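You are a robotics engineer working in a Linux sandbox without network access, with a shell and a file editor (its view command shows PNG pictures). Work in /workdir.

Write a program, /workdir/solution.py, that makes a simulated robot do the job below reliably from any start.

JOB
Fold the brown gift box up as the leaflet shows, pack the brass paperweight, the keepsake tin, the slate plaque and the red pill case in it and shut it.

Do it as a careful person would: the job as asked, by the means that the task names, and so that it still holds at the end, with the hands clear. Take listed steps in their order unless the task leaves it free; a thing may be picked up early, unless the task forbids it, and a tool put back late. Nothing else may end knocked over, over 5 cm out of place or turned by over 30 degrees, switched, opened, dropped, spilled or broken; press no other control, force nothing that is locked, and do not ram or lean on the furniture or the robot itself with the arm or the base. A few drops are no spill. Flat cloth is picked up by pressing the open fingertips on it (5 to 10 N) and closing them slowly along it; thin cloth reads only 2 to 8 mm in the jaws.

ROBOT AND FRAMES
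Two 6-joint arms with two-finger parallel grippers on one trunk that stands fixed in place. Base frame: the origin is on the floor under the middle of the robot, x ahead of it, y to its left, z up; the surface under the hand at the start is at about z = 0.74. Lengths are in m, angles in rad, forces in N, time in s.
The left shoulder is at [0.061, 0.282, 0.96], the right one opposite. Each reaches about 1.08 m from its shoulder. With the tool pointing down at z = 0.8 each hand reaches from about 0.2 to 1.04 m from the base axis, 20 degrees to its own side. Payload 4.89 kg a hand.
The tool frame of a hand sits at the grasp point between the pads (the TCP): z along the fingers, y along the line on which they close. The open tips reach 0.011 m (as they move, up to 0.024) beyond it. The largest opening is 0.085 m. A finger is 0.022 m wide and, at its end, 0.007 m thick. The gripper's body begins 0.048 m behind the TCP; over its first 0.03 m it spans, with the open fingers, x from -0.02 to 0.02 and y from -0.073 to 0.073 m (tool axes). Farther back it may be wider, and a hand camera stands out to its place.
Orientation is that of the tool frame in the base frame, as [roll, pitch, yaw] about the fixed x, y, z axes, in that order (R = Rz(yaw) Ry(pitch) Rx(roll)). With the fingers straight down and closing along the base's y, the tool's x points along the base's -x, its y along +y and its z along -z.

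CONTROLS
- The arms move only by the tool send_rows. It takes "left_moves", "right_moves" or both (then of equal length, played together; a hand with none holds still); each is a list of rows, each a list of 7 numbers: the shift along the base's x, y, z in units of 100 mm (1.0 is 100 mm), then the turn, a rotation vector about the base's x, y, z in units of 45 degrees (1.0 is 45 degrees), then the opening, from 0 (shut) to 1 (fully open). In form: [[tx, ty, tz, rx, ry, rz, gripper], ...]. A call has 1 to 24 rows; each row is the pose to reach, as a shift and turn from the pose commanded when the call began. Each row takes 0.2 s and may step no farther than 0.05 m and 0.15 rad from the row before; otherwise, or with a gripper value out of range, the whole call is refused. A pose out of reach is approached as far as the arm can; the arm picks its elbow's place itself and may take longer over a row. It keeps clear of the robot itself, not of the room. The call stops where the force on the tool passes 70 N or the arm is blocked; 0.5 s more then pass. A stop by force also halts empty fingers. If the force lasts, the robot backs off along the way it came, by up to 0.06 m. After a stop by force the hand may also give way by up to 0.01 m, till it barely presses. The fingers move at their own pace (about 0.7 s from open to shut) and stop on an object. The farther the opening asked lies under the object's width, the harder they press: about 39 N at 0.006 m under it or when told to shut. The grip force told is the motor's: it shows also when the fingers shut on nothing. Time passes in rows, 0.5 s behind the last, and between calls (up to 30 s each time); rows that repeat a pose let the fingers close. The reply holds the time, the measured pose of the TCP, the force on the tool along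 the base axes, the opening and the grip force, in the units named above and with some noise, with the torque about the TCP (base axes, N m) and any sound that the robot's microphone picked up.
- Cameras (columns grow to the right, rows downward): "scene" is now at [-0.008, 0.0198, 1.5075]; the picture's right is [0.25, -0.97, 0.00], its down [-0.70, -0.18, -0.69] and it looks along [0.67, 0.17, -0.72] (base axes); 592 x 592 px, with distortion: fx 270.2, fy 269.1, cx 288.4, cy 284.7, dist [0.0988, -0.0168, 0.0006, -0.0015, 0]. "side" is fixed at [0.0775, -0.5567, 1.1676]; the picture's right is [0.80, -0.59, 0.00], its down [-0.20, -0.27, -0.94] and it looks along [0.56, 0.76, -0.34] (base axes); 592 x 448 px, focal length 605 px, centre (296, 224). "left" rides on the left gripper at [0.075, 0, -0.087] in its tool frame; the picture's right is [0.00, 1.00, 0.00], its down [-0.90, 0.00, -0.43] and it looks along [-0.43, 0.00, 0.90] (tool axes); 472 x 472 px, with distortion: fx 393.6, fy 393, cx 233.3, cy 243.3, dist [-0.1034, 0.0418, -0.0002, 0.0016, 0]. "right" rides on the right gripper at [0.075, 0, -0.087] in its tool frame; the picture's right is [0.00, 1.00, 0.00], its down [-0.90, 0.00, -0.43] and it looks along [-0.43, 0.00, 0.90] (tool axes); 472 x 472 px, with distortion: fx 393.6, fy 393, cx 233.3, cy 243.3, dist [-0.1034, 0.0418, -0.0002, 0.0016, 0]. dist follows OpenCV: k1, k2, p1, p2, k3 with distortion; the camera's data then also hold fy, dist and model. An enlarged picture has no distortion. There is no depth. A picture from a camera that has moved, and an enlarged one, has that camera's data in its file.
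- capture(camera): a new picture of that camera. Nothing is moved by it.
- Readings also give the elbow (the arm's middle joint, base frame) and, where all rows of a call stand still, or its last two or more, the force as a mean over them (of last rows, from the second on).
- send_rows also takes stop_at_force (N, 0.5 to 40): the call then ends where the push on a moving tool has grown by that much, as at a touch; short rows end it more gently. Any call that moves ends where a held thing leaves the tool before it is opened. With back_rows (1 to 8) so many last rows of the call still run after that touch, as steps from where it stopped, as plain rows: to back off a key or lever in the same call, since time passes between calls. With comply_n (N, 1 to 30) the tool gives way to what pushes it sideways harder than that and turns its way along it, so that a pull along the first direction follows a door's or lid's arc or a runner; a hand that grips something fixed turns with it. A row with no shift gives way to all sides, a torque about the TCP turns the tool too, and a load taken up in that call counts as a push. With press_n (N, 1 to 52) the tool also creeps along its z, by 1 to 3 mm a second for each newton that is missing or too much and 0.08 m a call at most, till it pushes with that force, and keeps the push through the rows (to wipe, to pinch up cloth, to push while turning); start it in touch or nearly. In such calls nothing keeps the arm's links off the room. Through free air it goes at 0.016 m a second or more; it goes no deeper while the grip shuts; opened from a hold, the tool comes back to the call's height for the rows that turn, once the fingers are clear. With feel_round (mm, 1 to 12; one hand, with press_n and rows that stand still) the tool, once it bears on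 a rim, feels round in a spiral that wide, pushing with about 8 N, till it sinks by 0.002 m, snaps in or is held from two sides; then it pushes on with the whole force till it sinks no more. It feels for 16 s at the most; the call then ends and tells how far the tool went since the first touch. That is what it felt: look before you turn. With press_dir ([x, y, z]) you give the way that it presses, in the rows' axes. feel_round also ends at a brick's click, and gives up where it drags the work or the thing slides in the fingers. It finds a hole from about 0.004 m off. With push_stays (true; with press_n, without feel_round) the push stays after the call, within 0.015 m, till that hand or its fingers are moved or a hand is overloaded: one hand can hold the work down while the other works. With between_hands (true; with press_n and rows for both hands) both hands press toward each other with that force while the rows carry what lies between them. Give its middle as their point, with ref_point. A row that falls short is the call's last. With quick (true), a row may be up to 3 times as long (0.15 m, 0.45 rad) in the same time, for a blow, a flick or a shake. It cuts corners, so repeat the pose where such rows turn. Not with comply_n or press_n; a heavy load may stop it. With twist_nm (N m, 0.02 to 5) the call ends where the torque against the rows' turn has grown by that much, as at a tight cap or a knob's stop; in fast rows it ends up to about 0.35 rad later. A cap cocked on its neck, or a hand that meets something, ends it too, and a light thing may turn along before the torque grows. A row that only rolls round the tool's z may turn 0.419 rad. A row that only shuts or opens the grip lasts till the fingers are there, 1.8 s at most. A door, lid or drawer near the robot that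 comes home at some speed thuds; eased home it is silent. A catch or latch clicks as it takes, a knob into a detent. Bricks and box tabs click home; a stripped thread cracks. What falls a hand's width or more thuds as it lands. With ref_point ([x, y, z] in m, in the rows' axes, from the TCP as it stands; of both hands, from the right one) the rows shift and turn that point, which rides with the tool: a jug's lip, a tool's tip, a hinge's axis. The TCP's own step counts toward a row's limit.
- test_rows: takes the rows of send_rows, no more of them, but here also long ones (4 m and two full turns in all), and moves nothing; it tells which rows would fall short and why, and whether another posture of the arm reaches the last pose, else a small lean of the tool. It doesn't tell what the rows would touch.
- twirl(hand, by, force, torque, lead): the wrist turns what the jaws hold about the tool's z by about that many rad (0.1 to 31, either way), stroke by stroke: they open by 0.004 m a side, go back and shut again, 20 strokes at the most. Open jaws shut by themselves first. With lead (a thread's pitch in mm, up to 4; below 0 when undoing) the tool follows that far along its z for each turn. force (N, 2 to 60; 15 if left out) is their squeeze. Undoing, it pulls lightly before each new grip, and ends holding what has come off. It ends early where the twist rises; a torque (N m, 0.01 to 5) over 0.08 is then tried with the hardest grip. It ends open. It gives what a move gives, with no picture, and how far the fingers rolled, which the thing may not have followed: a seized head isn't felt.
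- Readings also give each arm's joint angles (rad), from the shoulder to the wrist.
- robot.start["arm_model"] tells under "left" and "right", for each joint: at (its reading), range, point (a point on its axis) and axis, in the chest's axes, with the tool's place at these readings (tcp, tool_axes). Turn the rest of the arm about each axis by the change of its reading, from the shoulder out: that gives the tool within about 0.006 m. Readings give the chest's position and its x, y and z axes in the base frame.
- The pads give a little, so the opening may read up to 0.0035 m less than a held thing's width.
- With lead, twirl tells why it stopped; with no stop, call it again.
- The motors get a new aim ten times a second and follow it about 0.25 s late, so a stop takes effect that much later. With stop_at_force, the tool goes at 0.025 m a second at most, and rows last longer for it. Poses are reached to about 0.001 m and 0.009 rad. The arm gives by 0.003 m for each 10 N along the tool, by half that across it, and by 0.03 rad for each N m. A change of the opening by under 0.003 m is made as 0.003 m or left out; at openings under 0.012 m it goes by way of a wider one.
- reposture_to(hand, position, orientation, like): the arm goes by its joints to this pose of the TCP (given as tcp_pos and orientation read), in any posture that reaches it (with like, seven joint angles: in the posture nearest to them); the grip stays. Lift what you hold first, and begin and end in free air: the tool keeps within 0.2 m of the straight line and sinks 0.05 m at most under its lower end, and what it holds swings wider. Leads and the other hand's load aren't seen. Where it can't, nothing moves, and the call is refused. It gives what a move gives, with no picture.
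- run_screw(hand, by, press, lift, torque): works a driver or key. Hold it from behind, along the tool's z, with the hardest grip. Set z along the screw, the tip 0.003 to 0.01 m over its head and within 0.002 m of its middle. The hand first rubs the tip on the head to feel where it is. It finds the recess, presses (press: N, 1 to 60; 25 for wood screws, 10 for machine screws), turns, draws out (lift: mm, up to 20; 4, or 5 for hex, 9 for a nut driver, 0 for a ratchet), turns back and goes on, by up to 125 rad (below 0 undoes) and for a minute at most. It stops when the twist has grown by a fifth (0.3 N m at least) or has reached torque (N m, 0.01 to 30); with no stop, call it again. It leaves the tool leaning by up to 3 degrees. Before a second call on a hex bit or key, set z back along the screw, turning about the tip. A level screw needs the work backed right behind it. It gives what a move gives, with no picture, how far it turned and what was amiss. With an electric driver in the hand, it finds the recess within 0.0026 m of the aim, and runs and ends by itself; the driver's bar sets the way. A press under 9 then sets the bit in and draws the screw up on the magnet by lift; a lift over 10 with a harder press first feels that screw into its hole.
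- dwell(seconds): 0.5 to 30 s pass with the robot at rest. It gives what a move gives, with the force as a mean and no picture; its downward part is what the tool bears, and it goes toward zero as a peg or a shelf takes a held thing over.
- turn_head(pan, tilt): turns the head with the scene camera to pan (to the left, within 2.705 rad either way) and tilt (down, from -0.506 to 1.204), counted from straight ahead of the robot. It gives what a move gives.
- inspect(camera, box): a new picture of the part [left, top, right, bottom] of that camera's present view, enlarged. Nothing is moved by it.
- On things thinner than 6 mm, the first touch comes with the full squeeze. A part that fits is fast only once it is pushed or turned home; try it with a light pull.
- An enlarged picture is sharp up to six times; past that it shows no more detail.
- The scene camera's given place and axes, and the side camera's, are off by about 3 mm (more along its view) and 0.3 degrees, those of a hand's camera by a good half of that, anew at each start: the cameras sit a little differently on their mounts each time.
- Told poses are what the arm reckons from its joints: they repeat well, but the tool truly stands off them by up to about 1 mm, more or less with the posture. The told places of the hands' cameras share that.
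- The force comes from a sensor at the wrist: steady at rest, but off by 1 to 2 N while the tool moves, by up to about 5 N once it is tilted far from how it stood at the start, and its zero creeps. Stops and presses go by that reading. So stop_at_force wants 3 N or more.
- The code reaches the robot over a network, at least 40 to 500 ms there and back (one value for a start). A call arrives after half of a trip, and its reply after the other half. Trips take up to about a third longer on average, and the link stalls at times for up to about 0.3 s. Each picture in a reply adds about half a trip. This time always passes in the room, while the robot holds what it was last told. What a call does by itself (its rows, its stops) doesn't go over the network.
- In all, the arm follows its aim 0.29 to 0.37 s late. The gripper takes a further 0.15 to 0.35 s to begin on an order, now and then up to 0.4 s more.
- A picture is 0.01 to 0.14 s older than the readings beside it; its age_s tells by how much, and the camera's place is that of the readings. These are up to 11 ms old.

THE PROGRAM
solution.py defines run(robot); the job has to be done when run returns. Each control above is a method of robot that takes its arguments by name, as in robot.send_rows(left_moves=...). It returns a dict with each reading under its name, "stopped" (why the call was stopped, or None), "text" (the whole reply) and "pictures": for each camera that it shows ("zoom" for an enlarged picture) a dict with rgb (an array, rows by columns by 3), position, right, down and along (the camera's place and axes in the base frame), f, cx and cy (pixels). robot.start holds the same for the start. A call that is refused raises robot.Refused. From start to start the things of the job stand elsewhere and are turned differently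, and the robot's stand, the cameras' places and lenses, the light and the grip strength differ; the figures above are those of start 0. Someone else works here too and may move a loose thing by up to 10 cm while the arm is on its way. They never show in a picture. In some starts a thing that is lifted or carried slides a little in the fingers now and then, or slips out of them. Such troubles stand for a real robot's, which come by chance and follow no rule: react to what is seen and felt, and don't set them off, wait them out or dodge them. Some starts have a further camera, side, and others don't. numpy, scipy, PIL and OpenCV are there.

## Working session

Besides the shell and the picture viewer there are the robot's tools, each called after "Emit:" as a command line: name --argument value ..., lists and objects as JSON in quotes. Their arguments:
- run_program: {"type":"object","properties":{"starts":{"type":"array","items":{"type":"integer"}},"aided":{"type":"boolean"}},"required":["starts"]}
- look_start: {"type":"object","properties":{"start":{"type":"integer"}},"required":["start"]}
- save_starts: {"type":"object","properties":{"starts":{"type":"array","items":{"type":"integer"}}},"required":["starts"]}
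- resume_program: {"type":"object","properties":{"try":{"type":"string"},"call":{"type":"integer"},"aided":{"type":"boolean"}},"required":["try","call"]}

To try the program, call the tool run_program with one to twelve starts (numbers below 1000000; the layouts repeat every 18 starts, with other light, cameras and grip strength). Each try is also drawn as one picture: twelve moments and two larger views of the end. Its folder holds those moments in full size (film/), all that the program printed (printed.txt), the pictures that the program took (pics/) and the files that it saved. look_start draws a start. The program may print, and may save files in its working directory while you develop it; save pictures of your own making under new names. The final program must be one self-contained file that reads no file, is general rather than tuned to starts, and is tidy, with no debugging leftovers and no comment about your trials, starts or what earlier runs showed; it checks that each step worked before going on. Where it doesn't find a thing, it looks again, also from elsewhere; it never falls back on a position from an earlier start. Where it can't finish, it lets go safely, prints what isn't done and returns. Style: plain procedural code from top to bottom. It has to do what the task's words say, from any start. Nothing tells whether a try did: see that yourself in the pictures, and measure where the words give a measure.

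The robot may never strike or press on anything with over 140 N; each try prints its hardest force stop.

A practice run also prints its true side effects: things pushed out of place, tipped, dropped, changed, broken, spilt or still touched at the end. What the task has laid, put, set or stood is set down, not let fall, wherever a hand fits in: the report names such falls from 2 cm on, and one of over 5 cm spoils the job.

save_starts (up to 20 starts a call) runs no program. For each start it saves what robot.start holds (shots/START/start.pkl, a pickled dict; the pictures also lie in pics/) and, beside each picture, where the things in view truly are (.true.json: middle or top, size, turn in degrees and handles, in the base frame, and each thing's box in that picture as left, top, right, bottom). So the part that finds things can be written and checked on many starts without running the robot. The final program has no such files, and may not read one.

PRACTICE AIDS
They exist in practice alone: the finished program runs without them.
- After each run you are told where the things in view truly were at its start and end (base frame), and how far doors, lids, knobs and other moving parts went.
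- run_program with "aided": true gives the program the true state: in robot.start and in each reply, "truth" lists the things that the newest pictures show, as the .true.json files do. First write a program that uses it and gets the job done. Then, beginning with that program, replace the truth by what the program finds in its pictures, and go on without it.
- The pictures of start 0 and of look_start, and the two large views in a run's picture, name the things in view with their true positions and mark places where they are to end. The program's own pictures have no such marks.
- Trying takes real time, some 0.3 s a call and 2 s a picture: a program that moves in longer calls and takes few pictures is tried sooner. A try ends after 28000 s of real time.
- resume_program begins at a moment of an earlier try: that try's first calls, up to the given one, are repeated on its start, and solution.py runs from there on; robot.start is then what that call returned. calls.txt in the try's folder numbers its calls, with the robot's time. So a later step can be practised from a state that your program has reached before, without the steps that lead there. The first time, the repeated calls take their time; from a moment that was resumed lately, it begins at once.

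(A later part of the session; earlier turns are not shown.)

Emit:
run_program --starts '[128,132,133,135,136,137,138,139,140,141]' --aided true

```text
start 128: the program ran to its end; ended at 580 s after 284 calls; force stops 0; side effects: none; picture: runs/065_start128/film.png
truly, at the start (base frame, m): brown gift box middle [0.534, 0.082, 0.741], turned -95.0 degrees; brass paperweight middle [0.603, -0.203, 0.748], turned 76.0 degrees; brown gift box inside top [0.536, 0.082, 0.743], turned -95.0 degrees; keepsake tin middle [0.497, -0.188, 0.749], turned -98.0 degrees; slate plaque middle [0.695, -0.197, 0.748], turned -159.0 degrees; red pill case middle [0.77, -0.308, 0.748], turned -66.0 degrees; brown gift box left back ear middle [0.644, 0.186, 0.741], turned to 0.0 degrees (shut 90.0, open 0.0); brown gift box left side middle [0.543, 0.194, 0.741], turned to -0.0 degrees (shut 90.0, open 0.0); blue column middle [0.598, -0.51, 0.767], turned -90.0 degrees; brown gift box back wall middle [0.636, 0.074, 0.741], turned to -0.0 degrees (shut 90.0, open 0.0); brown gift box left lid wing middle [0.744, 0.167, 0.741], turned to 0.0 degrees (shut 90.0, open 0.0); brown gift box lid middle [0.733, 0.066, 0.741], turned to 0.0 degrees (shut 90.0, open 0.0); brown gift box left front ear middle [0.441, 0.202, 0.741], turned to -0.0 degrees (shut 90.0, open 0.0); gold star middle [0.488, -0.53, 0.77], turned -90.0 degrees; wide foot ring middle [0.648, -0.565, 0.747], turned -90.0 degrees; brown gift box front wall middle [0.432, 0.091, 0.741], turned to -0.0 degrees (shut 90.0, open 0.0)
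truly, at the end (base frame, m): brown gift box middle [0.465, 0.057, 0.741], turned -95.0 degrees; brass paperweight middle [0.494, 0.057, 0.751], turned 2.0 degrees; brown gift box inside top [0.466, 0.057, 0.743], turned -95.0 degrees; keepsake tin middle [0.438, 0.062, 0.752], turned 177.0 degrees; slate plaque middle [0.469, 0.109, 0.751], turned 176.0 degrees; red pill case middle [0.461, 0.009, 0.751], turned -5.0 degrees; brown gift box right side middle [0.458, -0.029, 0.767], turned to 89.6 degrees (shut 90.0, open 0.0); brown gift box right lid wing middle [0.462, -0.026, 0.77], turned to 87.9 degrees (shut 90.0, open 0.0); brown gift box left side middle [0.472, 0.143, 0.767], turned to 89.6 degrees (shut 90.0, open 0.0); brown gift box left lid wing middle [0.475, 0.139, 0.77], turned to 87.9 degrees (shut 90.0, open 0.0); brown gift box right back ear middle [0.533, -0.007, 0.767], turned to 89.5 degrees (shut 90.0, open 0.0); brown gift box right front ear middle [0.387, 0.006, 0.767], turned to 89.6 degrees (shut 90.0, open 0.0); brown gift box left front ear middle [0.396, 0.12, 0.767], turned to 89.6 degrees (shut 90.0, open 0.0); brown gift box left back ear middle [0.542, 0.109, 0.767], turned to 89.5 degrees (shut 90.0, open 0.0); wheel guard middle [0.568, 0.635, 0.773], turned 0.0 degrees; brown gift box lid middle [0.471, 0.057, 0.789], turned to 93.7 degrees (shut 90.0, open 0.0)
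truly, parts that move: brown gift box left back ear turns from 90 (shut) to 0 (open) degrees: 0 at the start, -27.1 to 145.3 on the way, 89.5 at the end; brown gift box left side turns from 90 (shut) to 0 (open) degrees: -0 at the start, -0 to 145.9 on the way, 89.6 at the end; brown gift box back wall turns from 90 (shut) to 0 (open) degrees: -0 at the start, -0.6 to 89 on the way, 89 at the end; brown gift box left lid wing turns from 90 (shut) to 0 (open) degrees: 0 at the start, 0 to 99.5 on the way, 87.9 at the end; brown gift box lid turns from 90 (shut) to 0 (open) degrees: 0 at the start, 0 to 93.7 on the way, 93.7 at the end; brown gift box left front ear turns from 90 (shut) to 0 (open) degrees: -0 at the start, -27.1 to 147.1 on the way, 89.6 at the end; brown gift box front wall turns from 90 (shut) to 0 (open) degrees: -0 at the start, -0 to 90.5 on the way, 89.4 at the end; brown gift box right back ear turns from 90 (shut) to 0 (open) degrees: 0 at the start, -28.2 to 143.8 on the way, 89.5 at the end
The box is folded, packed and shut.

start 132: the program ran to its end; ended at 760 s after 318 calls; force stops 0; side effects: none; picture: runs/065_start132/film.png
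truly, at the start (base frame, m): brown gift box middle [0.656, 0.187, 0.741], turned 12.0 degrees; brass paperweight middle [0.608, -0.09, 0.748], turned -16.0 degrees; brown gift box inside top [0.656, 0.188, 0.743], turned 12.0 degrees; keepsake tin middle [0.499, -0.091, 0.749], turned -38.0 degrees; slate plaque middle [0.564, -0.179, 0.748], turned 74.0 degrees; red pill case middle [0.736, -0.256, 0.748], turned -38.0 degrees; brown gift box left side middle [0.547, 0.163, 0.741], turned to -0.0 degrees (shut 90.0, open 0.0); brown gift box left back ear middle [0.525, 0.262, 0.741], turned to 0.0 degrees (shut 90.0, open 0.0); blue column middle [0.598, -0.46, 0.767], turned -90.0 degrees; brown gift box left front ear middle [0.568, 0.063, 0.741], turned to -0.0 degrees (shut 90.0, open 0.0); brown gift box back wall middle [0.635, 0.286, 0.741], turned to -0.0 degrees (shut 90.0, open 0.0); gold star middle [0.488, -0.48, 0.77], turned -90.0 degrees; brown gift box front wall middle [0.678, 0.087, 0.741], turned to -0.0 degrees (shut 90.0, open 0.0); brown gift box left lid wing middle [0.514, 0.363, 0.741], turned to 0.0 degrees (shut 90.0, open 0.0); silver collar middle [0.563, -0.52, 0.746], turned -90.0 degrees; brown gift box wall top middle [0.684, 0.058, 0.741], turned to -0.0 degrees (shut 90.0, open 0.0)
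truly, at the end (base frame, m): brown gift box middle [0.468, 0.055, 0.741], turned -92.0 degrees; brass paperweight middle [0.499, 0.054, 0.751], turned -98.0 degrees; brown gift box inside top [0.469, 0.055, 0.743], turned -92.0 degrees; keepsake tin middle [0.443, 0.056, 0.752], turned -81.0 degrees; slate plaque middle [0.469, 0.106, 0.751], turned -2.0 degrees; red pill case middle [0.466, 0.008, 0.751], turned -2.0 degrees; brown gift box right side middle [0.465, -0.032, 0.767], turned to 89.5 degrees (shut 90.0, open 0.0); brown gift box right lid wing middle [0.468, -0.028, 0.77], turned to 87.9 degrees (shut 90.0, open 0.0); brown gift box left side middle [0.47, 0.141, 0.767], turned to 90.0 degrees (shut 90.0, open 0.0); brown gift box left lid wing middle [0.473, 0.137, 0.77], turned to 88.0 degrees (shut 90.0, open 0.0); brown gift box right back ear middle [0.539, -0.006, 0.767], turned to 89.6 degrees (shut 90.0, open 0.0); brown gift box right front ear middle [0.392, -0.001, 0.767], turned to 89.6 degrees (shut 90.0, open 0.0); gold star middle [0.488, -0.48, 0.77], turned -90.0 degrees; blue column middle [0.598, -0.46, 0.767], turned -90.0 degrees; brown gift box left back ear middle [0.543, 0.11, 0.767], turned to 89.6 degrees (shut 90.0, open 0.0); brown gift box left front ear middle [0.396, 0.114, 0.767], turned to 89.6 degrees (shut 90.0, open 0.0)
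truly, parts that move: brown gift box left side turns from 90 (shut) to 0 (open) degrees: -0 at the start, -0 to 147 on the way, 90 at the end; brown gift box left back ear turns from 90 (shut) to 0 (open) degrees: 0 at the start, -28.6 to 145 on the way, 89.6 at the end; brown gift box left front ear turns from 90 (shut) to 0 (open) degrees: -0 at the start, -28.7 to 143.3 on the way, 89.6 at the end; brown gift box back wall turns from 90 (shut) to 0 (open) degrees: -0 at the start, -0.5 to 89.9 on the way, 89.9 at the end; brown gift box front wall turns from 90 (shut) to 0 (open) degrees: -0 at the start, -0 to 90.5 on the way, 89.4 at the end; brown gift box left lid wing turns from 90 (shut) to 0 (open) degrees: 0 at the start, 0 to 96.9 on the way, 88 at the end; brown gift box wall top turns from 90 (shut) to 0 (open) degrees: -0 at the start, -1.6 to 90.8 on the way, 87.6 at the end; brown gift box lid flap turns from 90 (shut) to 0 (open) degrees: 0 at the start, 0 to 152.3 on the way, 90.3 at the end
The box is folded, packed and shut.

start 133: the program ran to its end; ended at 750 s after 320 calls; force stops 0; side effects: none; picture: runs/065_start133/film.png
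truly, at the start (base frame, m): brown gift box middle [0.525, 0.14, 0.741], turned 96.0 degrees; brass paperweight middle [0.77, -0.162, 0.748], turned -132.0 degrees; brown gift box inside top [0.523, 0.14, 0.743], turned 96.0 degrees; keepsake tin middle [0.471, -0.172, 0.749], turned -65.0 degrees; slate plaque middle [0.552, -0.158, 0.748], turned -92.0 degrees; red pill case middle [0.676, -0.092, 0.748], turned 101.0 degrees; blue column middle [0.548, -0.46, 0.767], turned -90.0 degrees; wide foot ring middle [0.598, -0.515, 0.747], turned -90.0 degrees; silver collar middle [0.513, -0.52, 0.746], turned -90.0 degrees; gold star middle [0.438, -0.48, 0.77], turned -90.0 degrees; brown gift box right side middle [0.513, 0.251, 0.741], turned to -0.0 degrees (shut 90.0, open 0.0); brown gift box front wall middle [0.626, 0.151, 0.741], turned to -0.0 degrees (shut 90.0, open 0.0); brown gift box back wall middle [0.423, 0.129, 0.741], turned to -0.0 degrees (shut 90.0, open 0.0); brown gift box wall top middle [0.655, 0.154, 0.741], turned to -0.0 degrees (shut 90.0, open 0.0); brown gift box right front ear middle [0.615, 0.262, 0.741], turned to -0.0 degrees (shut 90.0, open 0.0); brown gift box left side middle [0.537, 0.028, 0.741], turned to -0.0 degrees (shut 90.0, open 0.0)
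truly, at the end (base frame, m): brown gift box middle [0.467, 0.056, 0.741], turned -93.0 degrees; brass paperweight middle [0.496, 0.055, 0.751], turned 175.0 degrees; brown gift box inside top [0.469, 0.056, 0.743], turned -93.0 degrees; keepsake tin middle [0.442, 0.058, 0.752], turned -119.0 degrees; slate plaque middle [0.47, 0.107, 0.751], turned -3.0 degrees; red pill case middle [0.465, 0.008, 0.751], turned 177.0 degrees; brown gift box right side middle [0.463, -0.031, 0.767], turned to 89.5 degrees (shut 90.0, open 0.0); brown gift box right lid wing middle [0.466, -0.027, 0.77], turned to 87.9 degrees (shut 90.0, open 0.0); brown gift box left side middle [0.471, 0.142, 0.767], turned to 89.9 degrees (shut 90.0, open 0.0); brown gift box left lid wing middle [0.474, 0.138, 0.77], turned to 88.0 degrees (shut 90.0, open 0.0); brown gift box right back ear middle [0.537, -0.006, 0.767], turned to 89.7 degrees (shut 90.0, open 0.0); blue column middle [0.548, -0.46, 0.767], turned -90.0 degrees; brown gift box right front ear middle [0.391, 0.002, 0.767], turned to 89.6 degrees (shut 90.0, open 0.0); gold star middle [0.438, -0.48, 0.77], turned -90.0 degrees; brown gift box left front ear middle [0.396, 0.116, 0.767], turned to 89.6 degrees (shut 90.0, open 0.0); brown gift box left back ear middle [0.543, 0.11, 0.767], turned to 89.6 degrees (shut 90.0, open 0.0)
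truly, parts that move: brown gift box right side turns from 90 (shut) to 0 (open) degrees: -0 at the start, -0 to 146.6 on the way, 89.5 at the end; brown gift box front wall turns from 90 (shut) to 0 (open) degrees: -0 at the start, -0 to 90.6 on the way, 89.4 at the end; brown gift box back wall turns from 90 (shut) to 0 (open) degrees: -0 at the start, -0.3 to 89.6 on the way, 89.6 at the end; brown gift box wall top turns from 90 (shut) to 0 (open) degrees: -0 at the start, -1.6 to 91.7 on the way, 88.7 at the end; brown gift box right front ear turns from 90 (shut) to 0 (open) degrees: -0 at the start, -27.9 to 143.8 on the way, 89.6 at the end; brown gift box left side turns from 90 (shut) to 0 (open) degrees: -0 at the start, -0 to 146.6 on the way, 89.9 at the end; brown gift box right back ear turns from 90 (shut) to 0 (open) degrees: 0 at the start, -27.9 to 146.3 on the way, 89.7 at the end; brown gift box right lid wing turns from 90 (shut) to 0 (open) degrees: 0 at the start, 0 to 96.1 on the way, 87.9 at the end
The box is folded, packed and shut.

start 135: the program ran to its end; ended at 705 s after 327 calls; force stops 0; side effects: none; picture: runs/065_start135/film.png
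truly, at the start (base frame, m): brown gift box middle [0.552, 0.216, 0.741], turned 7.0 degrees; brass paperweight middle [0.733, -0.003, 0.748], turned -144.0 degrees; brown gift box inside top [0.552, 0.218, 0.743], turned 7.0 degrees; keepsake tin middle [0.593, -0.099, 0.749], turned 108.0 degrees; slate plaque middle [0.594, -0.221, 0.748], turned 30.0 degrees; red pill case middle [0.759, -0.108, 0.748], turned 26.0 degrees; brown gift box right side middle [0.664, 0.229, 0.741], turned to -0.0 degrees (shut 90.0, open 0.0); brown gift box right back ear middle [0.652, 0.33, 0.741], turned to 0.0 degrees (shut 90.0, open 0.0); brown gift box back wall middle [0.54, 0.318, 0.741], turned to -0.0 degrees (shut 90.0, open 0.0); brown gift box right front ear middle [0.675, 0.128, 0.741], turned to -0.0 degrees (shut 90.0, open 0.0); brown gift box front wall middle [0.564, 0.115, 0.741], turned to -0.0 degrees (shut 90.0, open 0.0); brown gift box right lid wing middle [0.63, 0.429, 0.741], turned to 0.0 degrees (shut 90.0, open 0.0); brown gift box lid middle [0.529, 0.414, 0.741], turned to 0.0 degrees (shut 90.0, open 0.0); brown gift box wall top middle [0.567, 0.086, 0.741], turned to -0.0 degrees (shut 90.0, open 0.0); blue column middle [0.548, -0.36, 0.767], turned -90.0 degrees; brown gift box left side middle [0.441, 0.204, 0.741], turned to -0.0 degrees (shut 90.0, open 0.0)
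truly, at the end (base frame, m): brown gift box middle [0.46, 0.056, 0.741], turned -92.0 degrees; brass paperweight middle [0.489, 0.055, 0.751], turned 133.0 degrees; brown gift box inside top [0.461, 0.056, 0.743], turned -92.0 degrees; keepsake tin middle [0.434, 0.057, 0.752], turned 75.0 degrees; slate plaque middle [0.461, 0.106, 0.751], turned -2.0 degrees; red pill case middle [0.457, 0.007, 0.751], turned -2.0 degrees; blue column middle [0.548, -0.36, 0.767], turned -90.0 degrees; gold star middle [0.438, -0.38, 0.77], turned -90.0 degrees; brown gift box right side middle [0.456, -0.03, 0.767], turned to 89.6 degrees (shut 90.0, open 0.0); brown gift box right lid wing middle [0.46, -0.027, 0.77], turned to 87.9 degrees (shut 90.0, open 0.0); silver collar middle [0.513, -0.42, 0.746], turned -90.0 degrees; brown gift box left side middle [0.463, 0.143, 0.767], turned to 89.8 degrees (shut 90.0, open 0.0); brown gift box left lid wing middle [0.467, 0.139, 0.77], turned to 87.9 degrees (shut 90.0, open 0.0); brown gift box right back ear middle [0.531, -0.005, 0.767], turned to 89.7 degrees (shut 90.0, open 0.0); wide foot ring middle [0.598, -0.415, 0.747], turned -90.0 degrees; brown gift box right front ear middle [0.384, 0.002, 0.767], turned to 89.6 degrees (shut 90.0, open 0.0)
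truly, parts that move: brown gift box right side turns from 90 (shut) to 0 (open) degrees: -0 at the start, -0 to 146.7 on the way, 89.6 at the end; brown gift box right back ear turns from 90 (shut) to 0 (open) degrees: 0 at the start, -27.9 to 146.3 on the way, 89.7 at the end; brown gift box back wall turns from 90 (shut) to 0 (open) degrees: -0 at the start, -0.8 to 89.2 on the way, 89.2 at the end; brown gift box right front ear turns from 90 (shut) to 0 (open) degrees: -0 at the start, -27.9 to 144.3 on the way, 89.6 at the end; brown gift box front wall turns from 90 (shut) to 0 (open) degrees: -0 at the start, -0 to 90.6 on the way, 89.4 at the end; brown gift box right lid wing turns from 90 (shut) to 0 (open) degrees: 0 at the start, 0 to 95.1 on the way, 87.9 at the end; brown gift box lid turns from 90 (shut) to 0 (open) degrees: 0 at the start, 0 to 93.5 on the way, 93.5 at the end; brown gift box wall top turns from 90 (shut) to 0 (open) degrees: -0 at the start, -1.4 to 91.2 on the way, 87.8 at the end
The box is folded, packed and shut.

start 136: the program ran to its end; ended at 781 s after 309 calls; force stops 0; side effects: none; picture: runs/065_start136/film.png
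truly, at the start (base frame, m): brown gift box middle [0.588, 0.115, 0.741], turned 41.0 degrees; brass paperweight middle [0.538, -0.118, 0.748], turned 59.0 degrees; brown gift box inside top [0.587, 0.116, 0.743], turned 41.0 degrees; keepsake tin middle [0.67, -0.291, 0.749], turned 58.0 degrees; slate plaque middle [0.656, -0.206, 0.748], turned -173.0 degrees; red pill case middle [0.481, -0.285, 0.748], turned -95.0 degrees; blue column middle [0.548, -0.51, 0.767], turned -90.0 degrees; wide foot ring middle [0.598, -0.565, 0.747], turned -90.0 degrees; silver collar middle [0.513, -0.57, 0.746], turned -90.0 degrees; gold star middle [0.438, -0.53, 0.77], turned -90.0 degrees; award plinth middle [0.55, -0.665, 0.798], turned -90.0 degrees; brown gift box back wall middle [0.521, 0.192, 0.741], turned to -0.0 degrees (shut 90.0, open 0.0); brown gift box left back ear middle [0.437, 0.118, 0.741], turned to 0.0 degrees (shut 90.0, open 0.0); brown gift box right back ear middle [0.606, 0.265, 0.741], turned to 0.0 degrees (shut 90.0, open 0.0); brown gift box lid middle [0.457, 0.266, 0.741], turned to 0.0 degrees (shut 90.0, open 0.0); brown gift box left side middle [0.503, 0.041, 0.741], turned to -0.0 degrees (shut 90.0, open 0.0)
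truly, at the end (base frame, m): brown gift box middle [0.47, 0.053, 0.741], turned -92.0 degrees; brass paperweight middle [0.499, 0.052, 0.751], turned 16.0 degrees; brown gift box inside top [0.471, 0.053, 0.743], turned -92.0 degrees; keepsake tin middle [0.445, 0.056, 0.752], turned -24.0 degrees; slate plaque middle [0.472, 0.105, 0.751], turned 177.0 degrees; red pill case middle [0.469, 0.004, 0.751], turned -3.0 degrees; brown gift box right side middle [0.466, -0.033, 0.767], turned to 89.7 degrees (shut 90.0, open 0.0); brown gift box right lid wing middle [0.47, -0.029, 0.77], turned to 87.9 degrees (shut 90.0, open 0.0); brown gift box left side middle [0.473, 0.14, 0.767], turned to 90.0 degrees (shut 90.0, open 0.0); brown gift box left lid wing middle [0.476, 0.136, 0.77], turned to 88.0 degrees (shut 90.0, open 0.0); brown gift box right back ear middle [0.541, -0.007, 0.767], turned to 89.6 degrees (shut 90.0, open 0.0); brown gift box right front ear middle [0.394, -0.001, 0.767], turned to 89.6 degrees (shut 90.0, open 0.0); wheel guard middle [0.518, 0.635, 0.773], turned 0.0 degrees; brown gift box left back ear middle [0.545, 0.109, 0.767], turned to 89.6 degrees (shut 90.0, open 0.0); brown gift box left front ear middle [0.398, 0.113, 0.767], turned to 89.6 degrees (shut 90.0, open 0.0); brown gift box lid middle [0.475, 0.053, 0.79], turned to 92.9 degrees (shut 90.0, open 0.0)
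truly, parts that move: brown gift box back wall turns from 90 (shut) to 0 (open) degrees: -0 at the start, -1.7 to 89.4 on the way, 89.4 at the end; brown gift box left back ear turns from 90 (shut) to 0 (open) degrees: 0 at the start, -31.9 to 144.7 on the way, 89.6 at the end; brown gift box right back ear turns from 90 (shut) to 0 (open) degrees: 0 at the start, -26.4 to 145.7 on the way, 89.6 at the end; brown gift box lid turns from 90 (shut) to 0 (open) degrees: 0 at the start, 0 to 92.9 on the way, 92.9 at the end; brown gift box left side turns from 90 (shut) to 0 (open) degrees: -0 at the start, -0 to 147.7 on the way, 90 at the end; brown gift box lid flap turns from 90 (shut) to 0 (open) degrees: 0 at the start, 0 to 151.5 on the way, 90 at the end; brown gift box right lid wing turns from 90 (shut) to 0 (open) degrees: 0 at the start, 0 to 95 on the way, 87.9 at the end; brown gift box left lid wing turns from 90 (shut) to 0 (open) degrees: 0 at the start, 0 to 97.1 on the way, 88 at the end
The box is folded, packed and shut.

start 137: the program ran to its end; ended at 629 s after 313 calls; force stops 0; side effects: none; picture: runs/065_start137/film.png
truly, at the start (base frame, m): brown gift box middle [0.597, 0.229, 0.741], turned 0.0 degrees; brass paperweight middle [0.488, -0.027, 0.748], turned 24.0 degrees; brown gift box inside top [0.597, 0.231, 0.743], turned 0.0 degrees; keepsake tin middle [0.834, -0.032, 0.749], turned 36.0 degrees; slate plaque middle [0.748, 0.023, 0.748], turned 46.0 degrees; red pill case middle [0.743, -0.161, 0.748], turned -147.0 degrees; brown gift box back wall middle [0.597, 0.331, 0.741], turned to -0.0 degrees (shut 90.0, open 0.0); brown gift box right back ear middle [0.709, 0.331, 0.741], turned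 to 0.0 degrees (shut 90.0, open 0.0); brown gift box lid middle [0.598, 0.428, 0.741], turned to 0.0 degrees (shut 90.0, open 0.0); brown gift box right lid wing middle [0.699, 0.431, 0.741], turned to 0.0 degrees (shut 90.0, open 0.0); brown gift box right side middle [0.709, 0.229, 0.741], turned to -0.0 degrees (shut 90.0, open 0.0); brown gift box left back ear middle [0.485, 0.331, 0.741], turned to 0.0 degrees (shut 90.0, open 0.0); brown gift box left lid wing middle [0.496, 0.432, 0.741], turned to 0.0 degrees (shut 90.0, open 0.0); brown gift box left side middle [0.485, 0.23, 0.741], turned to -0.0 degrees (shut 90.0, open 0.0); brown gift box lid flap middle [0.598, 0.521, 0.741], turned to 0.0 degrees (shut 90.0, open 0.0); box leaflet middle [0.868, 0.507, 0.873], turned -87.0 degrees
truly, at the end (base frame, m): brown gift box middle [0.464, 0.057, 0.741], turned -92.0 degrees; brass paperweight middle [0.495, 0.058, 0.751], turned -57.0 degrees; brown gift box inside top [0.466, 0.056, 0.743], turned -92.0 degrees; keepsake tin middle [0.439, 0.059, 0.752], turned -46.0 degrees; slate plaque middle [0.467, 0.107, 0.751], turned -2.0 degrees; red pill case middle [0.465, 0.009, 0.751], turned 178.0 degrees; gold star middle [0.488, -0.38, 0.77], turned -90.0 degrees; blue column middle [0.598, -0.36, 0.767], turned -90.0 degrees; brown gift box right side middle [0.462, -0.03, 0.767], turned to 89.5 degrees (shut 90.0, open 0.0); brown gift box right lid wing middle [0.465, -0.026, 0.77], turned to 87.9 degrees (shut 90.0, open 0.0); brown gift box left side middle [0.467, 0.143, 0.767], turned to 89.8 degrees (shut 90.0, open 0.0); brown gift box left lid wing middle [0.469, 0.139, 0.77], turned to 87.9 degrees (shut 90.0, open 0.0); silver collar middle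 [0.563, -0.42, 0.746], turned -90.0 degrees; brown gift box right back ear middle [0.536, -0.004, 0.767], turned to 89.6 degrees (shut 90.0, open 0.0); brown gift box right front ear middle [0.389, 0.001, 0.767], turned to 89.6 degrees (shut 90.0, open 0.0); brown gift box left back ear middle [0.539, 0.113, 0.767], turned to 89.6 degrees (shut 90.0, open 0.0)
truly, parts that move: brown gift box back wall turns from 90 (shut) to 0 (open) degrees: -0 at the start, -0.7 to 89.9 on the way, 89.9 at the end; brown gift box right back ear turns from 90 (shut) to 0 (open) degrees: 0 at the start, -27.9 to 144.4 on the way, 89.6 at the end; brown gift box lid turns from 90 (shut) to 0 (open) degrees: 0 at the start, 0 to 92.5 on the way, 92.5 at the end; brown gift box right lid wing turns from 90 (shut) to 0 (open) degrees: 0 at the start, 0 to 97.1 on the way, 87.9 at the end; brown gift box right side turns from 90 (shut) to 0 (open) degrees: -0 at the start, -0 to 146.5 on the way, 89.5 at the end; brown gift box left back ear turns from 90 (shut) to 0 (open) degrees: 0 at the start, -27.9 to 145.3 on the way, 89.6 at the end; brown gift box left lid wing turns from 90 (shut) to 0 (open) degrees: 0 at the start, 0 to 95.7 on the way, 87.9 at the end; brown gift box left side turns from 90 (shut) to 0 (open) degrees: -0 at the start, -0 to 146.6 on the way, 89.8 at the end
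The box is folded, packed and shut.

start 138: the program ran to its end; ended at 757 s after 330 calls; force stops 0; side effects: none; picture: runs/065_start138/film.png
truly, at the start (base frame, m): brown gift box middle [0.53, 0.162, 0.741], turned 91.0 degrees; brass paperweight middle [0.534, -0.017, 0.748], turned 153.0 degrees; brown gift box inside top [0.528, 0.162, 0.743], turned 91.0 degrees; keepsake tin middle [0.71, -0.155, 0.749], turned 45.0 degrees; slate plaque middle [0.819, 0.012, 0.748], turned 62.0 degrees; red pill case middle [0.603, -0.027, 0.748], turned -87.0 degrees; blue column middle [0.598, -0.36, 0.767], turned -90.0 degrees; wide foot ring middle [0.648, -0.415, 0.747], turned -90.0 degrees; silver collar middle [0.563, -0.42, 0.746], turned -90.0 degrees; gold star middle [0.488, -0.38, 0.77], turned -90.0 degrees; brown gift box right front ear middle [0.63, 0.276, 0.741], turned to -0.0 degrees (shut 90.0, open 0.0); award plinth middle [0.6, -0.515, 0.798], turned -90.0 degrees; box leaflet middle [0.888, 0.583, 0.873], turned -92.0 degrees; brown gift box right side middle [0.527, 0.274, 0.741], turned to -0.0 degrees (shut 90.0, open 0.0); brown gift box inner wall middle [0.689, 0.166, 0.741], turned to -0.0 degrees (shut 90.0, open 0.0); brown gift box wall top middle [0.661, 0.165, 0.741], turned to -0.0 degrees (shut 90.0, open 0.0)
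truly, at the end (base frame, m): brown gift box middle [0.467, 0.055, 0.741], turned -92.0 degrees; brass paperweight middle [0.498, 0.057, 0.751], turned 91.0 degrees; brown gift box inside top [0.469, 0.055, 0.743], turned -92.0 degrees; keepsake tin middle [0.441, 0.057, 0.752], turned -27.0 degrees; slate plaque middle [0.468, 0.105, 0.751], turned -2.0 degrees; red pill case middle [0.466, 0.008, 0.751], turned -2.0 degrees; gold star middle [0.488, -0.38, 0.77], turned -90.0 degrees; blue column middle [0.598, -0.36, 0.767], turned -90.0 degrees; brown gift box right side middle [0.464, -0.032, 0.767], turned to 89.6 degrees (shut 90.0, open 0.0); brown gift box right lid wing middle [0.467, -0.028, 0.77], turned to 87.9 degrees (shut 90.0, open 0.0); brown gift box left side middle [0.47, 0.141, 0.767], turned to 89.9 degrees (shut 90.0, open 0.0); brown gift box left lid wing middle [0.472, 0.138, 0.77], turned to 88.0 degrees (shut 90.0, open 0.0); silver collar middle [0.563, -0.42, 0.746], turned -90.0 degrees; brown gift box right back ear middle [0.539, -0.005, 0.767], turned to 89.8 degrees (shut 90.0, open 0.0); brown gift box right front ear middle [0.392, 0.0, 0.767], turned to 89.6 degrees (shut 90.0, open 0.0); brown gift box left back ear middle [0.542, 0.111, 0.767], turned to 89.8 degrees (shut 90.0, open 0.0)
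truly, parts that move: brown gift box right front ear turns from 90 (shut) to 0 (open) degrees: -0 at the start, -27.9 to 143.4 on the way, 89.6 at the end; brown gift box right side turns from 90 (shut) to 0 (open) degrees: -0 at the start, -0 to 146.7 on the way, 89.6 at the end; brown gift box inner wall turns from 90 (shut) to 0 (open) degrees: -0 at the start, -0 to 134.1 on the way, 87.9 at the end; brown gift box wall top turns from 90 (shut) to 0 (open) degrees: -0 at the start, -1.6 to 95 on the way, 91.3 at the end; brown gift box right back ear turns from 90 (shut) to 0 (open) degrees: 0 at the start, -27.9 to 144.5 on the way, 89.8 at the end; brown gift box right lid wing turns from 90 (shut) to 0 (open) degrees: 0 at the start, 0 to 95 on the way, 87.9 at the end; brown gift box left front ear turns from 90 (shut) to 0 (open) degrees: -0 at the start, -27.9 to 145.6 on the way, 89.6 at the end; brown gift box left side turns from 90 (shut) to 0 (open) degrees: -0 at the start, -0 to 146.6 on the way, 89.9 at the end
The box is folded, packed and shut.

start 139: the program ran to its end; ended at 670 s after 342 calls; force stops 0; side effects: none; picture: runs/065_start139/film.png
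truly, at the start (base frame, m): brown gift box middle [0.673, 0.218, 0.741], turned 54.0 degrees; brass paperweight middle [0.749, -0.178, 0.748], turned 12.0 degrees; brown gift box inside top [0.672, 0.219, 0.743], turned 54.0 degrees; keepsake tin middle [0.716, -0.019, 0.749], turned -2.0 degrees; slate plaque middle [0.637, -0.086, 0.748], turned -125.0 degrees; red pill case middle [0.531, 0.049, 0.748], turned -154.0 degrees; brown gift box right back ear middle [0.657, 0.368, 0.741], turned to 0.0 degrees (shut 90.0, open 0.0); brown gift box back wall middle [0.59, 0.278, 0.741], turned to -0.0 degrees (shut 90.0, open 0.0); brown gift box right side middle [0.739, 0.309, 0.741], turned to -0.0 degrees (shut 90.0, open 0.0); brown gift box right lid wing middle [0.569, 0.419, 0.741], turned to 0.0 degrees (shut 90.0, open 0.0); brown gift box lid middle [0.512, 0.335, 0.741], turned to 0.0 degrees (shut 90.0, open 0.0); brown gift box right front ear middle [0.822, 0.248, 0.741], turned to -0.0 degrees (shut 90.0, open 0.0); brown gift box front wall middle [0.756, 0.158, 0.741], turned to -0.0 degrees (shut 90.0, open 0.0); brown gift box left back ear middle [0.525, 0.187, 0.741], turned to 0.0 degrees (shut 90.0, open 0.0); brown gift box left side middle [0.607, 0.127, 0.741], turned to -0.0 degrees (shut 90.0, open 0.0); brown gift box wall top middle [0.779, 0.141, 0.741], turned to -0.0 degrees (shut 90.0, open 0.0)
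truly, at the end (base frame, m): brown gift box middle [0.468, 0.053, 0.741], turned -92.0 degrees; brass paperweight middle [0.501, 0.054, 0.751], turned -10.0 degrees; brown gift box inside top [0.469, 0.053, 0.743], turned -92.0 degrees; keepsake tin middle [0.444, 0.055, 0.752], turned -83.0 degrees; slate plaque middle [0.472, 0.105, 0.751], turned 177.0 degrees; red pill case middle [0.469, 0.006, 0.751], turned 177.0 degrees; brown gift box right side middle [0.464, -0.034, 0.767], turned to 89.5 degrees (shut 90.0, open 0.0); brown gift box right lid wing middle [0.467, -0.03, 0.77], turned to 87.9 degrees (shut 90.0, open 0.0); gold star middle [0.488, -0.43, 0.77], turned -90.0 degrees; blue column middle [0.598, -0.41, 0.767], turned -90.0 degrees; brown gift box left side middle [0.471, 0.14, 0.767], turned to 89.9 degrees (shut 90.0, open 0.0); brown gift box left lid wing middle [0.474, 0.136, 0.77], turned to 88.0 degrees (shut 90.0, open 0.0); brown gift box right back ear middle [0.539, -0.008, 0.767], turned to 89.7 degrees (shut 90.0, open 0.0); brown gift box right front ear middle [0.392, -0.002, 0.767], turned to 89.6 degrees (shut 90.0, open 0.0); brown gift box left back ear middle [0.543, 0.108, 0.767], turned to 89.7 degrees (shut 90.0, open 0.0); brown gift box left front ear middle [0.397, 0.113, 0.767], turned to 89.6 degrees (shut 90.0, open 0.0)
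truly, parts that move: brown gift box right back ear turns from 90 (shut) to 0 (open) degrees: 0 at the start, -27.9 to 143.4 on the way, 89.7 at the end; brown gift box back wall turns from 90 (shut) to 0 (open) degrees: -0 at the start, -0.5 to 90.1 on the way, 90.1 at the end; brown gift box right side turns from 90 (shut) to 0 (open) degrees: -0 at the start, -0 to 146.6 on the way, 89.5 at the end; brown gift box right lid wing turns from 90 (shut) to 0 (open) degrees: 0 at the start, 0 to 95.7 on the way, 87.9 at the end; brown gift box lid turns from 90 (shut) to 0 (open) degrees: 0 at the start, 0 to 92.6 on the way, 92.6 at the end; brown gift box right front ear turns from 90 (shut) to 0 (open) degrees: -0 at the start, -27.9 to 146 on the way, 89.6 at the end; brown gift box front wall turns from 90 (shut) to 0 (open) degrees: -0 at the start, -0 to 90.5 on the way, 89.5 at the end; brown gift box left back ear turns from 90 (shut) to 0 (open) degrees: 0 at the start, -27.9 to 144.3 on the way, 89.7 at the end
The box is folded, packed and shut.

start 140: the program ran to its end; ended at 643 s after 321 calls; force stops 0; side effects: none; picture: runs/065_start140/film.png
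truly, at the start (base frame, m): brown gift box middle [0.595, 0.161, 0.741], turned 163.0 degrees; brass paperweight middle [0.7, -0.066, 0.748], turned 115.0 degrees; brown gift box inside top [0.595, 0.159, 0.743], turned 163.0 degrees; keepsake tin middle [0.786, -0.134, 0.749], turned 34.0 degrees; slate plaque middle [0.79, -0.052, 0.748], turned -102.0 degrees; red pill case middle [0.625, -0.28, 0.748], turned -117.0 degrees; brown gift box front wall middle [0.626, 0.259, 0.741], turned to -0.0 degrees (shut 90.0, open 0.0); brown gift box wall top middle [0.635, 0.286, 0.741], turned to -0.0 degrees (shut 90.0, open 0.0); brown gift box right front ear middle [0.519, 0.292, 0.741], turned to -0.0 degrees (shut 90.0, open 0.0); brown gift box inner wall middle [0.643, 0.313, 0.741], turned to -0.0 degrees (shut 90.0, open 0.0); blue column middle [0.648, -0.46, 0.767], turned -90.0 degrees; brown gift box right side middle [0.488, 0.195, 0.741], turned to -0.0 degrees (shut 90.0, open 0.0); brown gift box left front ear middle [0.733, 0.225, 0.741], turned to -0.0 degrees (shut 90.0, open 0.0); wide foot ring middle [0.698, -0.515, 0.747], turned -90.0 degrees; brown gift box left side middle [0.702, 0.127, 0.741], turned to -0.0 degrees (shut 90.0, open 0.0); gold star middle [0.538, -0.48, 0.77], turned -90.0 degrees
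truly, at the end (base frame, m): brown gift box middle [0.47, 0.059, 0.741], turned -91.0 degrees; brass paperweight middle [0.501, 0.06, 0.751], turned 82.0 degrees; brown gift box inside top [0.472, 0.059, 0.743], turned -91.0 degrees; keepsake tin middle [0.444, 0.062, 0.752], turned -18.0 degrees; slate plaque middle [0.473, 0.112, 0.751], turned 178.0 degrees; red pill case middle [0.47, 0.013, 0.751], turned 177.0 degrees; brown gift box right side middle [0.468, -0.027, 0.767], turned to 89.4 degrees (shut 90.0, open 0.0); brown gift box right lid wing middle [0.471, -0.023, 0.77], turned to 87.9 degrees (shut 90.0, open 0.0); brown gift box left side middle [0.472, 0.146, 0.767], turned to 89.4 degrees (shut 90.0, open 0.0); brown gift box left lid wing middle [0.475, 0.142, 0.77], turned to 87.9 degrees (shut 90.0, open 0.0); brown gift box right back ear middle [0.542, 0.0, 0.767], turned to 89.7 degrees (shut 90.0, open 0.0); brown gift box right front ear middle [0.395, 0.004, 0.767], turned to 89.6 degrees (shut 90.0, open 0.0); brown gift box left back ear middle [0.545, 0.116, 0.767], turned to 89.7 degrees (shut 90.0, open 0.0); gold star middle [0.538, -0.48, 0.77], turned -90.0 degrees; brown gift box left front ear middle [0.398, 0.119, 0.767], turned to 89.6 degrees (shut 90.0, open 0.0); brown gift box lid middle [0.475, 0.059, 0.79], turned to 92.0 degrees (shut 90.0, open 0.0)
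truly, parts that move: brown gift box front wall turns from 90 (shut) to 0 (open) degrees: -0 at the start, -0 to 90.5 on the way, 89.4 at the end; brown gift box wall top turns from 90 (shut) to 0 (open) degrees: -0 at the start, -1.5 to 93.2 on the way, 90.1 at the end; brown gift box right front ear turns from 90 (shut) to 0 (open) degrees: -0 at the start, -27.9 to 144.6 on the way, 89.6 at the end; brown gift box inner wall turns from 90 (shut) to 0 (open) degrees: -0 at the start, -0 to 134.6 on the way, 89.1 at the end; brown gift box right side turns from 90 (shut) to 0 (open) degrees: -0 at the start, -0 to 146.6 on the way, 89.4 at the end; brown gift box left front ear turns from 90 (shut) to 0 (open) degrees: -0 at the start, -30.7 to 144.5 on the way, 89.6 at the end; brown gift box left side turns from 90 (shut) to 0 (open) degrees: -0 at the start, -0 to 147.5 on the way, 89.4 at the end; brown gift box left lid wing turns from 90 (shut) to 0 (open) degrees: 0 at the start, 0 to 92.5 on the way, 87.9 at the end
The box is folded, packed and shut.

start 141: the program ran to its end; ended at 747 s after 336 calls; force stops 0; side effects: none; picture: runs/065_start141/film.png
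truly, at the start (base frame, m): brown gift box middle [0.757, 0.189, 0.741], turned 89.0 degrees; brass paperweight middle [0.671, -0.042, 0.748], turned -58.0 degrees; brown gift box inside top [0.755, 0.189, 0.743], turned 89.0 degrees; keepsake tin middle [0.632, -0.212, 0.749], turned 30.0 degrees; slate plaque middle [0.85, -0.046, 0.748], turned 81.0 degrees; red pill case middle [0.733, -0.113, 0.748], turned 5.0 degrees; brown gift box back wall middle [0.655, 0.19, 0.741], turned to -0.0 degrees (shut 90.0, open 0.0); brown gift box right back ear middle [0.656, 0.302, 0.741], turned to 0.0 degrees (shut 90.0, open 0.0); brown gift box lid middle [0.558, 0.191, 0.741], turned to 0.0 degrees (shut 90.0, open 0.0); brown gift box right lid wing middle [0.556, 0.293, 0.741], turned to 0.0 degrees (shut 90.0, open 0.0); brown gift box right side middle [0.758, 0.301, 0.741], turned to -0.0 degrees (shut 90.0, open 0.0); brown gift box left back ear middle [0.654, 0.078, 0.741], turned to 0.0 degrees (shut 90.0, open 0.0); brown gift box left lid wing middle [0.553, 0.09, 0.741], turned to 0.0 degrees (shut 90.0, open 0.0); brown gift box left side middle [0.755, 0.077, 0.741], turned to -0.0 degrees (shut 90.0, open 0.0); brown gift box lid flap middle [0.465, 0.192, 0.741], turned to 0.0 degrees (shut 90.0, open 0.0); blue column middle [0.598, -0.41, 0.767], turned -90.0 degrees
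truly, at the end (base frame, m): brown gift box middle [0.468, 0.055, 0.741], turned -92.0 degrees; brass paperweight middle [0.499, 0.055, 0.751], turned -81.0 degrees; brown gift box inside top [0.47, 0.055, 0.743], turned -92.0 degrees; keepsake tin middle [0.443, 0.058, 0.752], turned -52.0 degrees; slate plaque middle [0.473, 0.106, 0.751], turned 178.0 degrees; red pill case middle [0.469, 0.006, 0.751], turned -2.0 degrees; brown gift box right side middle [0.465, -0.032, 0.767], turned to 89.5 degrees (shut 90.0, open 0.0); brown gift box right lid wing middle [0.468, -0.028, 0.77], turned to 87.9 degrees (shut 90.0, open 0.0); gold star middle [0.488, -0.43, 0.77], turned -90.0 degrees; blue column middle [0.598, -0.41, 0.767], turned -90.0 degrees; brown gift box left side middle [0.472, 0.141, 0.767], turned to 89.6 degrees (shut 90.0, open 0.0); brown gift box left lid wing middle [0.474, 0.137, 0.77], turned to 87.9 degrees (shut 90.0, open 0.0); brown gift box right back ear middle [0.54, -0.006, 0.767], turned to 89.8 degrees (shut 90.0, open 0.0); brown gift box right front ear middle [0.393, 0.0, 0.767], turned to 89.6 degrees (shut 90.0, open 0.0); brown gift box left back ear middle [0.544, 0.11, 0.767], turned to 89.8 degrees (shut 90.0, open 0.0); brown gift box left front ear middle [0.397, 0.115, 0.767], turned to 89.6 degrees (shut 90.0, open 0.0)
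truly, parts that move: brown gift box back wall turns from 90 (shut) to 0 (open) degrees: -0 at the start, -1 to 90.3 on the way, 90.3 at the end; brown gift box right back ear turns from 90 (shut) to 0 (open) degrees: 0 at the start, -27.9 to 143.3 on the way, 89.8 at the end; brown gift box lid turns from 90 (shut) to 0 (open) degrees: 0 at the start, 0 to 92.1 on the way, 92.1 at the end; brown gift box right lid wing turns from 90 (shut) to 0 (open) degrees: 0 at the start, 0 to 98.3 on the way, 87.9 at the end; brown gift box right side turns from 90 (shut) to 0 (open) degrees: -0 at the start, -0 to 146.6 on the way, 89.5 at the end; brown gift box left back ear turns from 90 (shut) to 0 (open) degrees: 0 at the start, -27.9 to 143.6 on the way, 89.8 at the end; brown gift box left lid wing turns from 90 (shut) to 0 (open) degrees: 0 at the start, 0 to 98.8 on the way, 87.9 at the end; brown gift box left side turns from 90 (shut) to 0 (open) degrees: -0 at the start, -0 to 146.6 on the way, 89.6 at the end
The box is folded, packed and shut.
```

```bash
cd /workdir; python3 dev/sum.py 065
```

```text
065_start128 max33 #34 overbend:6 | e#132(-3.3,-0.) | e#135(-3.6,-0.1) | crease_back slip@#138swing_body:5 | e#142(-3.3,0.1) | e#210(-3.8,-1.9) | e#213(-4.2,-2.) | e#220(-3.7,-1.1) | e#231(-3.7,-1.1) | e#242(-3.7,-1.1) | e#253(-3.6,-1.9) | e#260(-4.,-2.2) || The box is folded, packed and shut.
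065_start132 max33 #228 nudge_up:9 | e#237(4.,1.5) || The box is folded, packed and shut.
065_start133 max33 #96 nudge_up:11 |  || The box is folded, packed and shut.
065_start135 max34 #227 nudge_up:9 | e#236(5.9,-0.4) | e#238(-0.2,-3.7) || The box is folded, packed and shut.
065_start136 max34 #68 nudge_up:13 | e#104(0.6,-3.6) | e#228(3.6,1.3) || The box is folded, packed and shut.
065_start137 max33 #223 nudge_up:9 |  || The box is folded, packed and shut.
065_start138 max35 #105 nudge_up:9 | e#126(3.8,-0.9) || The box is folded, packed and shut.
065_start139 max33 #131 fold_ears:5 | e#251(5.1,0.8) || The box is folded, packed and shut.
065_start140 max34 #72 push_up:2 | pack slip@#244carry:3 || The box is folded, packed and shut.
065_start141 max34 #78 nudge_up:9 | e#124(-0.9,-3.5) || The box is folded, packed and shut.
```

```bash
cd /workdir; for d in runs/065_*; do echo $d; sed -n '/== shut/,$p' $d/log.txt | awk '/fit#/{if(last!=""&&$1!=k)print last; last=$0;k=$1;next}{if(last!="")print last;last="";print}' | grep 'fit#\|guide_lid:16\|shut:8' | sed 's/moved \[[^]]*\]//; s/fit#[0-9]* [^ ]*//; s/#[0-9]* t[0-9]* guide_lid:16//; s/[rl]b=[0-9]* //g' | tail -6 | tr '\n' '|' | tr -s ' ' | cut -c1-420; echo; done
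```

```text
runs/065_start128
 a=0.86 err [-0.2 1.4] 0.0 B=35(None)| B=78 rw=92 lw=92 @459,64,-92 L-7,0,0 R6,-1,-1 | L=35 lw=98 L-7,-1,1 R4,0,1 | L=70 rw=90 L-6,-2,2 R3,-1,-0 |#275 t556 shut:8 L=93 R-0,-2,4 | a=0.66 err [6.3 3.4] -0.1 L=86(93.7) B=94(89.0)|

runs/065_start132
 a=0.86 err [0.3 0.6] -0.3 B=37(36.4)| B=81 rw=92 lw=94 L-7,-0,0 R6,0,1 | L=36 lw=96 L-6,0,0 R4,1,2 | L=68 rw=94 L-6,-1,1 R4,-1,3 |#309 t732 shut:8 L=92 FL=90 R0,-1,4 | a=0.83 err [5. 2.5] 0.0 L=92(92.4) B=94(89.9)|

runs/065_start133
 a=0.95 err [1.4 0.3] 0.2 B=36(36.2)| B=80 L=5 rw=92 lw=93 @464,61,-91 L-7,1,-0 R5,0,-1 | L=36 lw=96 @463,61,-91 L-5,2,0 R4,0,-1 | L=68 lw=99 L-5,1,0 R5,-1,0 |#311 t722 shut:8 L=92 FL=91 R-1,-1,3 | a=0.98 err [1.6 0.9] -0.5 L=95(92.7) B=91(89.6)|

runs/065_start135
 a=0.75 err [-0.1 -3.3] 0.7 B=29(35.3)| B=79 rw=91 lw=94 @461,63,-91 L-9,-1,-0 R8,0,0 | L=36 lw=97 @455,62,-91 L-7,-1,0 R5,2,1 | L=70 L-6,-2,0 R6,-1,2 |#318 t678 shut:8 L=93 FL=91 R-1,-1,3 | a=0.55 err [10.7 2.1] 0.3 L=89(93.5) B=96(89.2)|

runs/065_start136
 a=0.87 err [1.2 4.1] 0.1 B=37(None)| B=80 rw=94 lw=93 @464,59,-90 L-6,-1,1 R6,1,-0 | L=35 lw=96 L-5,-0,3 R4,1,0 | L=69 L-4,-1,2 R5,0,2 |#300 t752 shut:8 L=93 FL=90 R0,0,3 | a=0.97 err [-2.1 0.7] 0.1 L=93(92.9) B=86(89.4)|

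runs/065_start137
 a=0.92 err [ 0.1 -0.6] 0.7 B=35(34.8)| B=79 rw=93 lw=92 @463,61,-90 L-8,1,-0 R8,0,-0 | L=36 @460,61,-90 L-6,1,0 R6,1,0 | L=69 lw=96 L-6,1,1 R7,-2,1 |#304 t605 shut:8 L=92 FL=91 R0,-2,3 | a=0.92 err [1.1 0.8] 0.1 L=93(92.5) B=93(89.9)|

runs/065_start138
 a=0.86 err [0.1 0.2] 0.9 B=34(35.5)| B=79 L=4 rw=92 lw=94 L-8,1,-0 R8,0,0 | L=37 lw=98 @463,61,-90 L-6,2,1 R6,-0,0 | L=69 L-6,0,1 R5,0,0 |#321 t730 shut:8 L=92 FL=92 R0,-1,2 | a=0.76 err [5.1 2.9] -0.2 L=91(92.2) B=94(90.3)|

runs/065_start139
 a=0.92 err [1.8 0.3] 0.5 B=35(34.8)| B=80 rw=91 lw=94 @466,60,-91 L-7,0,-1 R6,2,-1 | L=37 lw=99 @464,59,-91 L-6,2,-0 R4,-1,0 | L=69 lw=102 L-5,-0,-0 R3,-0,0 |#333 t646 shut:8 L=92 FL=90 R-1,-0,2 | a=0.86 err [4.2 1.1] -0.1 L=93(92.6) B=93(90.1)|

runs/065_start140
 a=0.95 err [-0.9 1. ] 0.3 B=35(34.6)| B=79 rw=93 lw=91 L-6,-1,1 R7,4,1 | L=37 @465,63,-90 L-5,1,3 R6,3,1 | L=69 rw=96 L-5,-1,3 R5,2,1 |#312 t619 shut:8 L=92 FL=90 | a=0.91 err [1. 1.8] -0.3 L=92(92.0) B=93(90.1)|

runs/065_start141
 a=0.94 err [-0.3 -0.2] 0.2 B=36(35.3)| B=80 rw=96 lw=94 @465,60,-91 L-7,1,-1 R6,2,1 | L=38 lw=98 L-6,2,-1 R4,2,2 | L=70 L-5,1,-0 R3,1,2 |#327 t720 shut:8 L=92 FL=91 R-1,-0,4 | a=0.96 err [1.3 0.9] 0.1 L=94(92.1) B=92(90.3)|
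```

```bash
cd /workdir; for d in runs/065_*; do echo -n "${d##*_}: "; grep -A0 'press_tabs\|press:5.*click\|click' $d/log.txt | sed 's/#[0-9]* t[0-9]* //; s/press_tabs//; s/heard: //' | tr '\n' '|' | tr -s ' ' | cut -c1-330; echo; done
```

```text
start128: :3 R0,-0,3 |:4 R-0,-1,4 |--|:7 T=94 I=87 RS=90 LS=90 L-2,5,50 click, click |:8 L-2,5,50 |:13 |

start132: :3 R1,0,2 |:4 LS=88 R0,-1,3 |--|:7 T=89 I=91 RS=89 L-2,3,51 click, click |:8 L-2,3,51 |:13 |

start133: :3 I=121 R1,1,4 |:4 R1,-1,4 |--|:7 T=90 I=90 L2,3,51 click, click |:8 RS=89 LS=89 L2,3,52 |:13 I=88 @511,76,-89 |

start135: :3 @511,72,-89 R0,-0,4 |:4 |--|:7 T=90 I=90 RS=89 L-1,3,51 click, click |:8 L-1,2,51 |:13 @510,73,-89 |

start136: :3 R-0,0,4 |:4 R0,-1,5 |--|:7 T=95 I=86 L-1,5,51 click, click |:8 L-1,5,51 |:13 @510,68,-88 |

start137: :3 |:4 I=120 |--|:7 T=90 I=91 RS=89 LS=89 L-2,4,51 click, click |:8 L-2,4,51 |:13 @512,73,-89 |

start138: :3 |:4 |--|:7 T=92 I=88 RS=89 LS=89 L0,5,51 click, click |:8 T=95 I=86 L-0,5,51 |:13 @509,71,-88 |

start139: :3 R0,1,3 |:4 I=121 R-0,-1,4 |--|:7 T=95 I=85 RS=90 LS=90 L-2,5,52 click, click |:8 L-2,5,52 |:13 |

start140: :3 I=120 R1,-0,4 |:4 R-0,-1,4 |--|:7 T=91 I=89 L2,4,51 click, click |:8 T=93 I=87 L1,4,50 |:13 |

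start141: :3 R-1,-1,5 |:4 R-2,-1,6 |--|:7 T=92 I=88 RS=89 LS=89 L3,4,51 click, click |:8 T=95 I=85 L2,4,50 |:13 |
```

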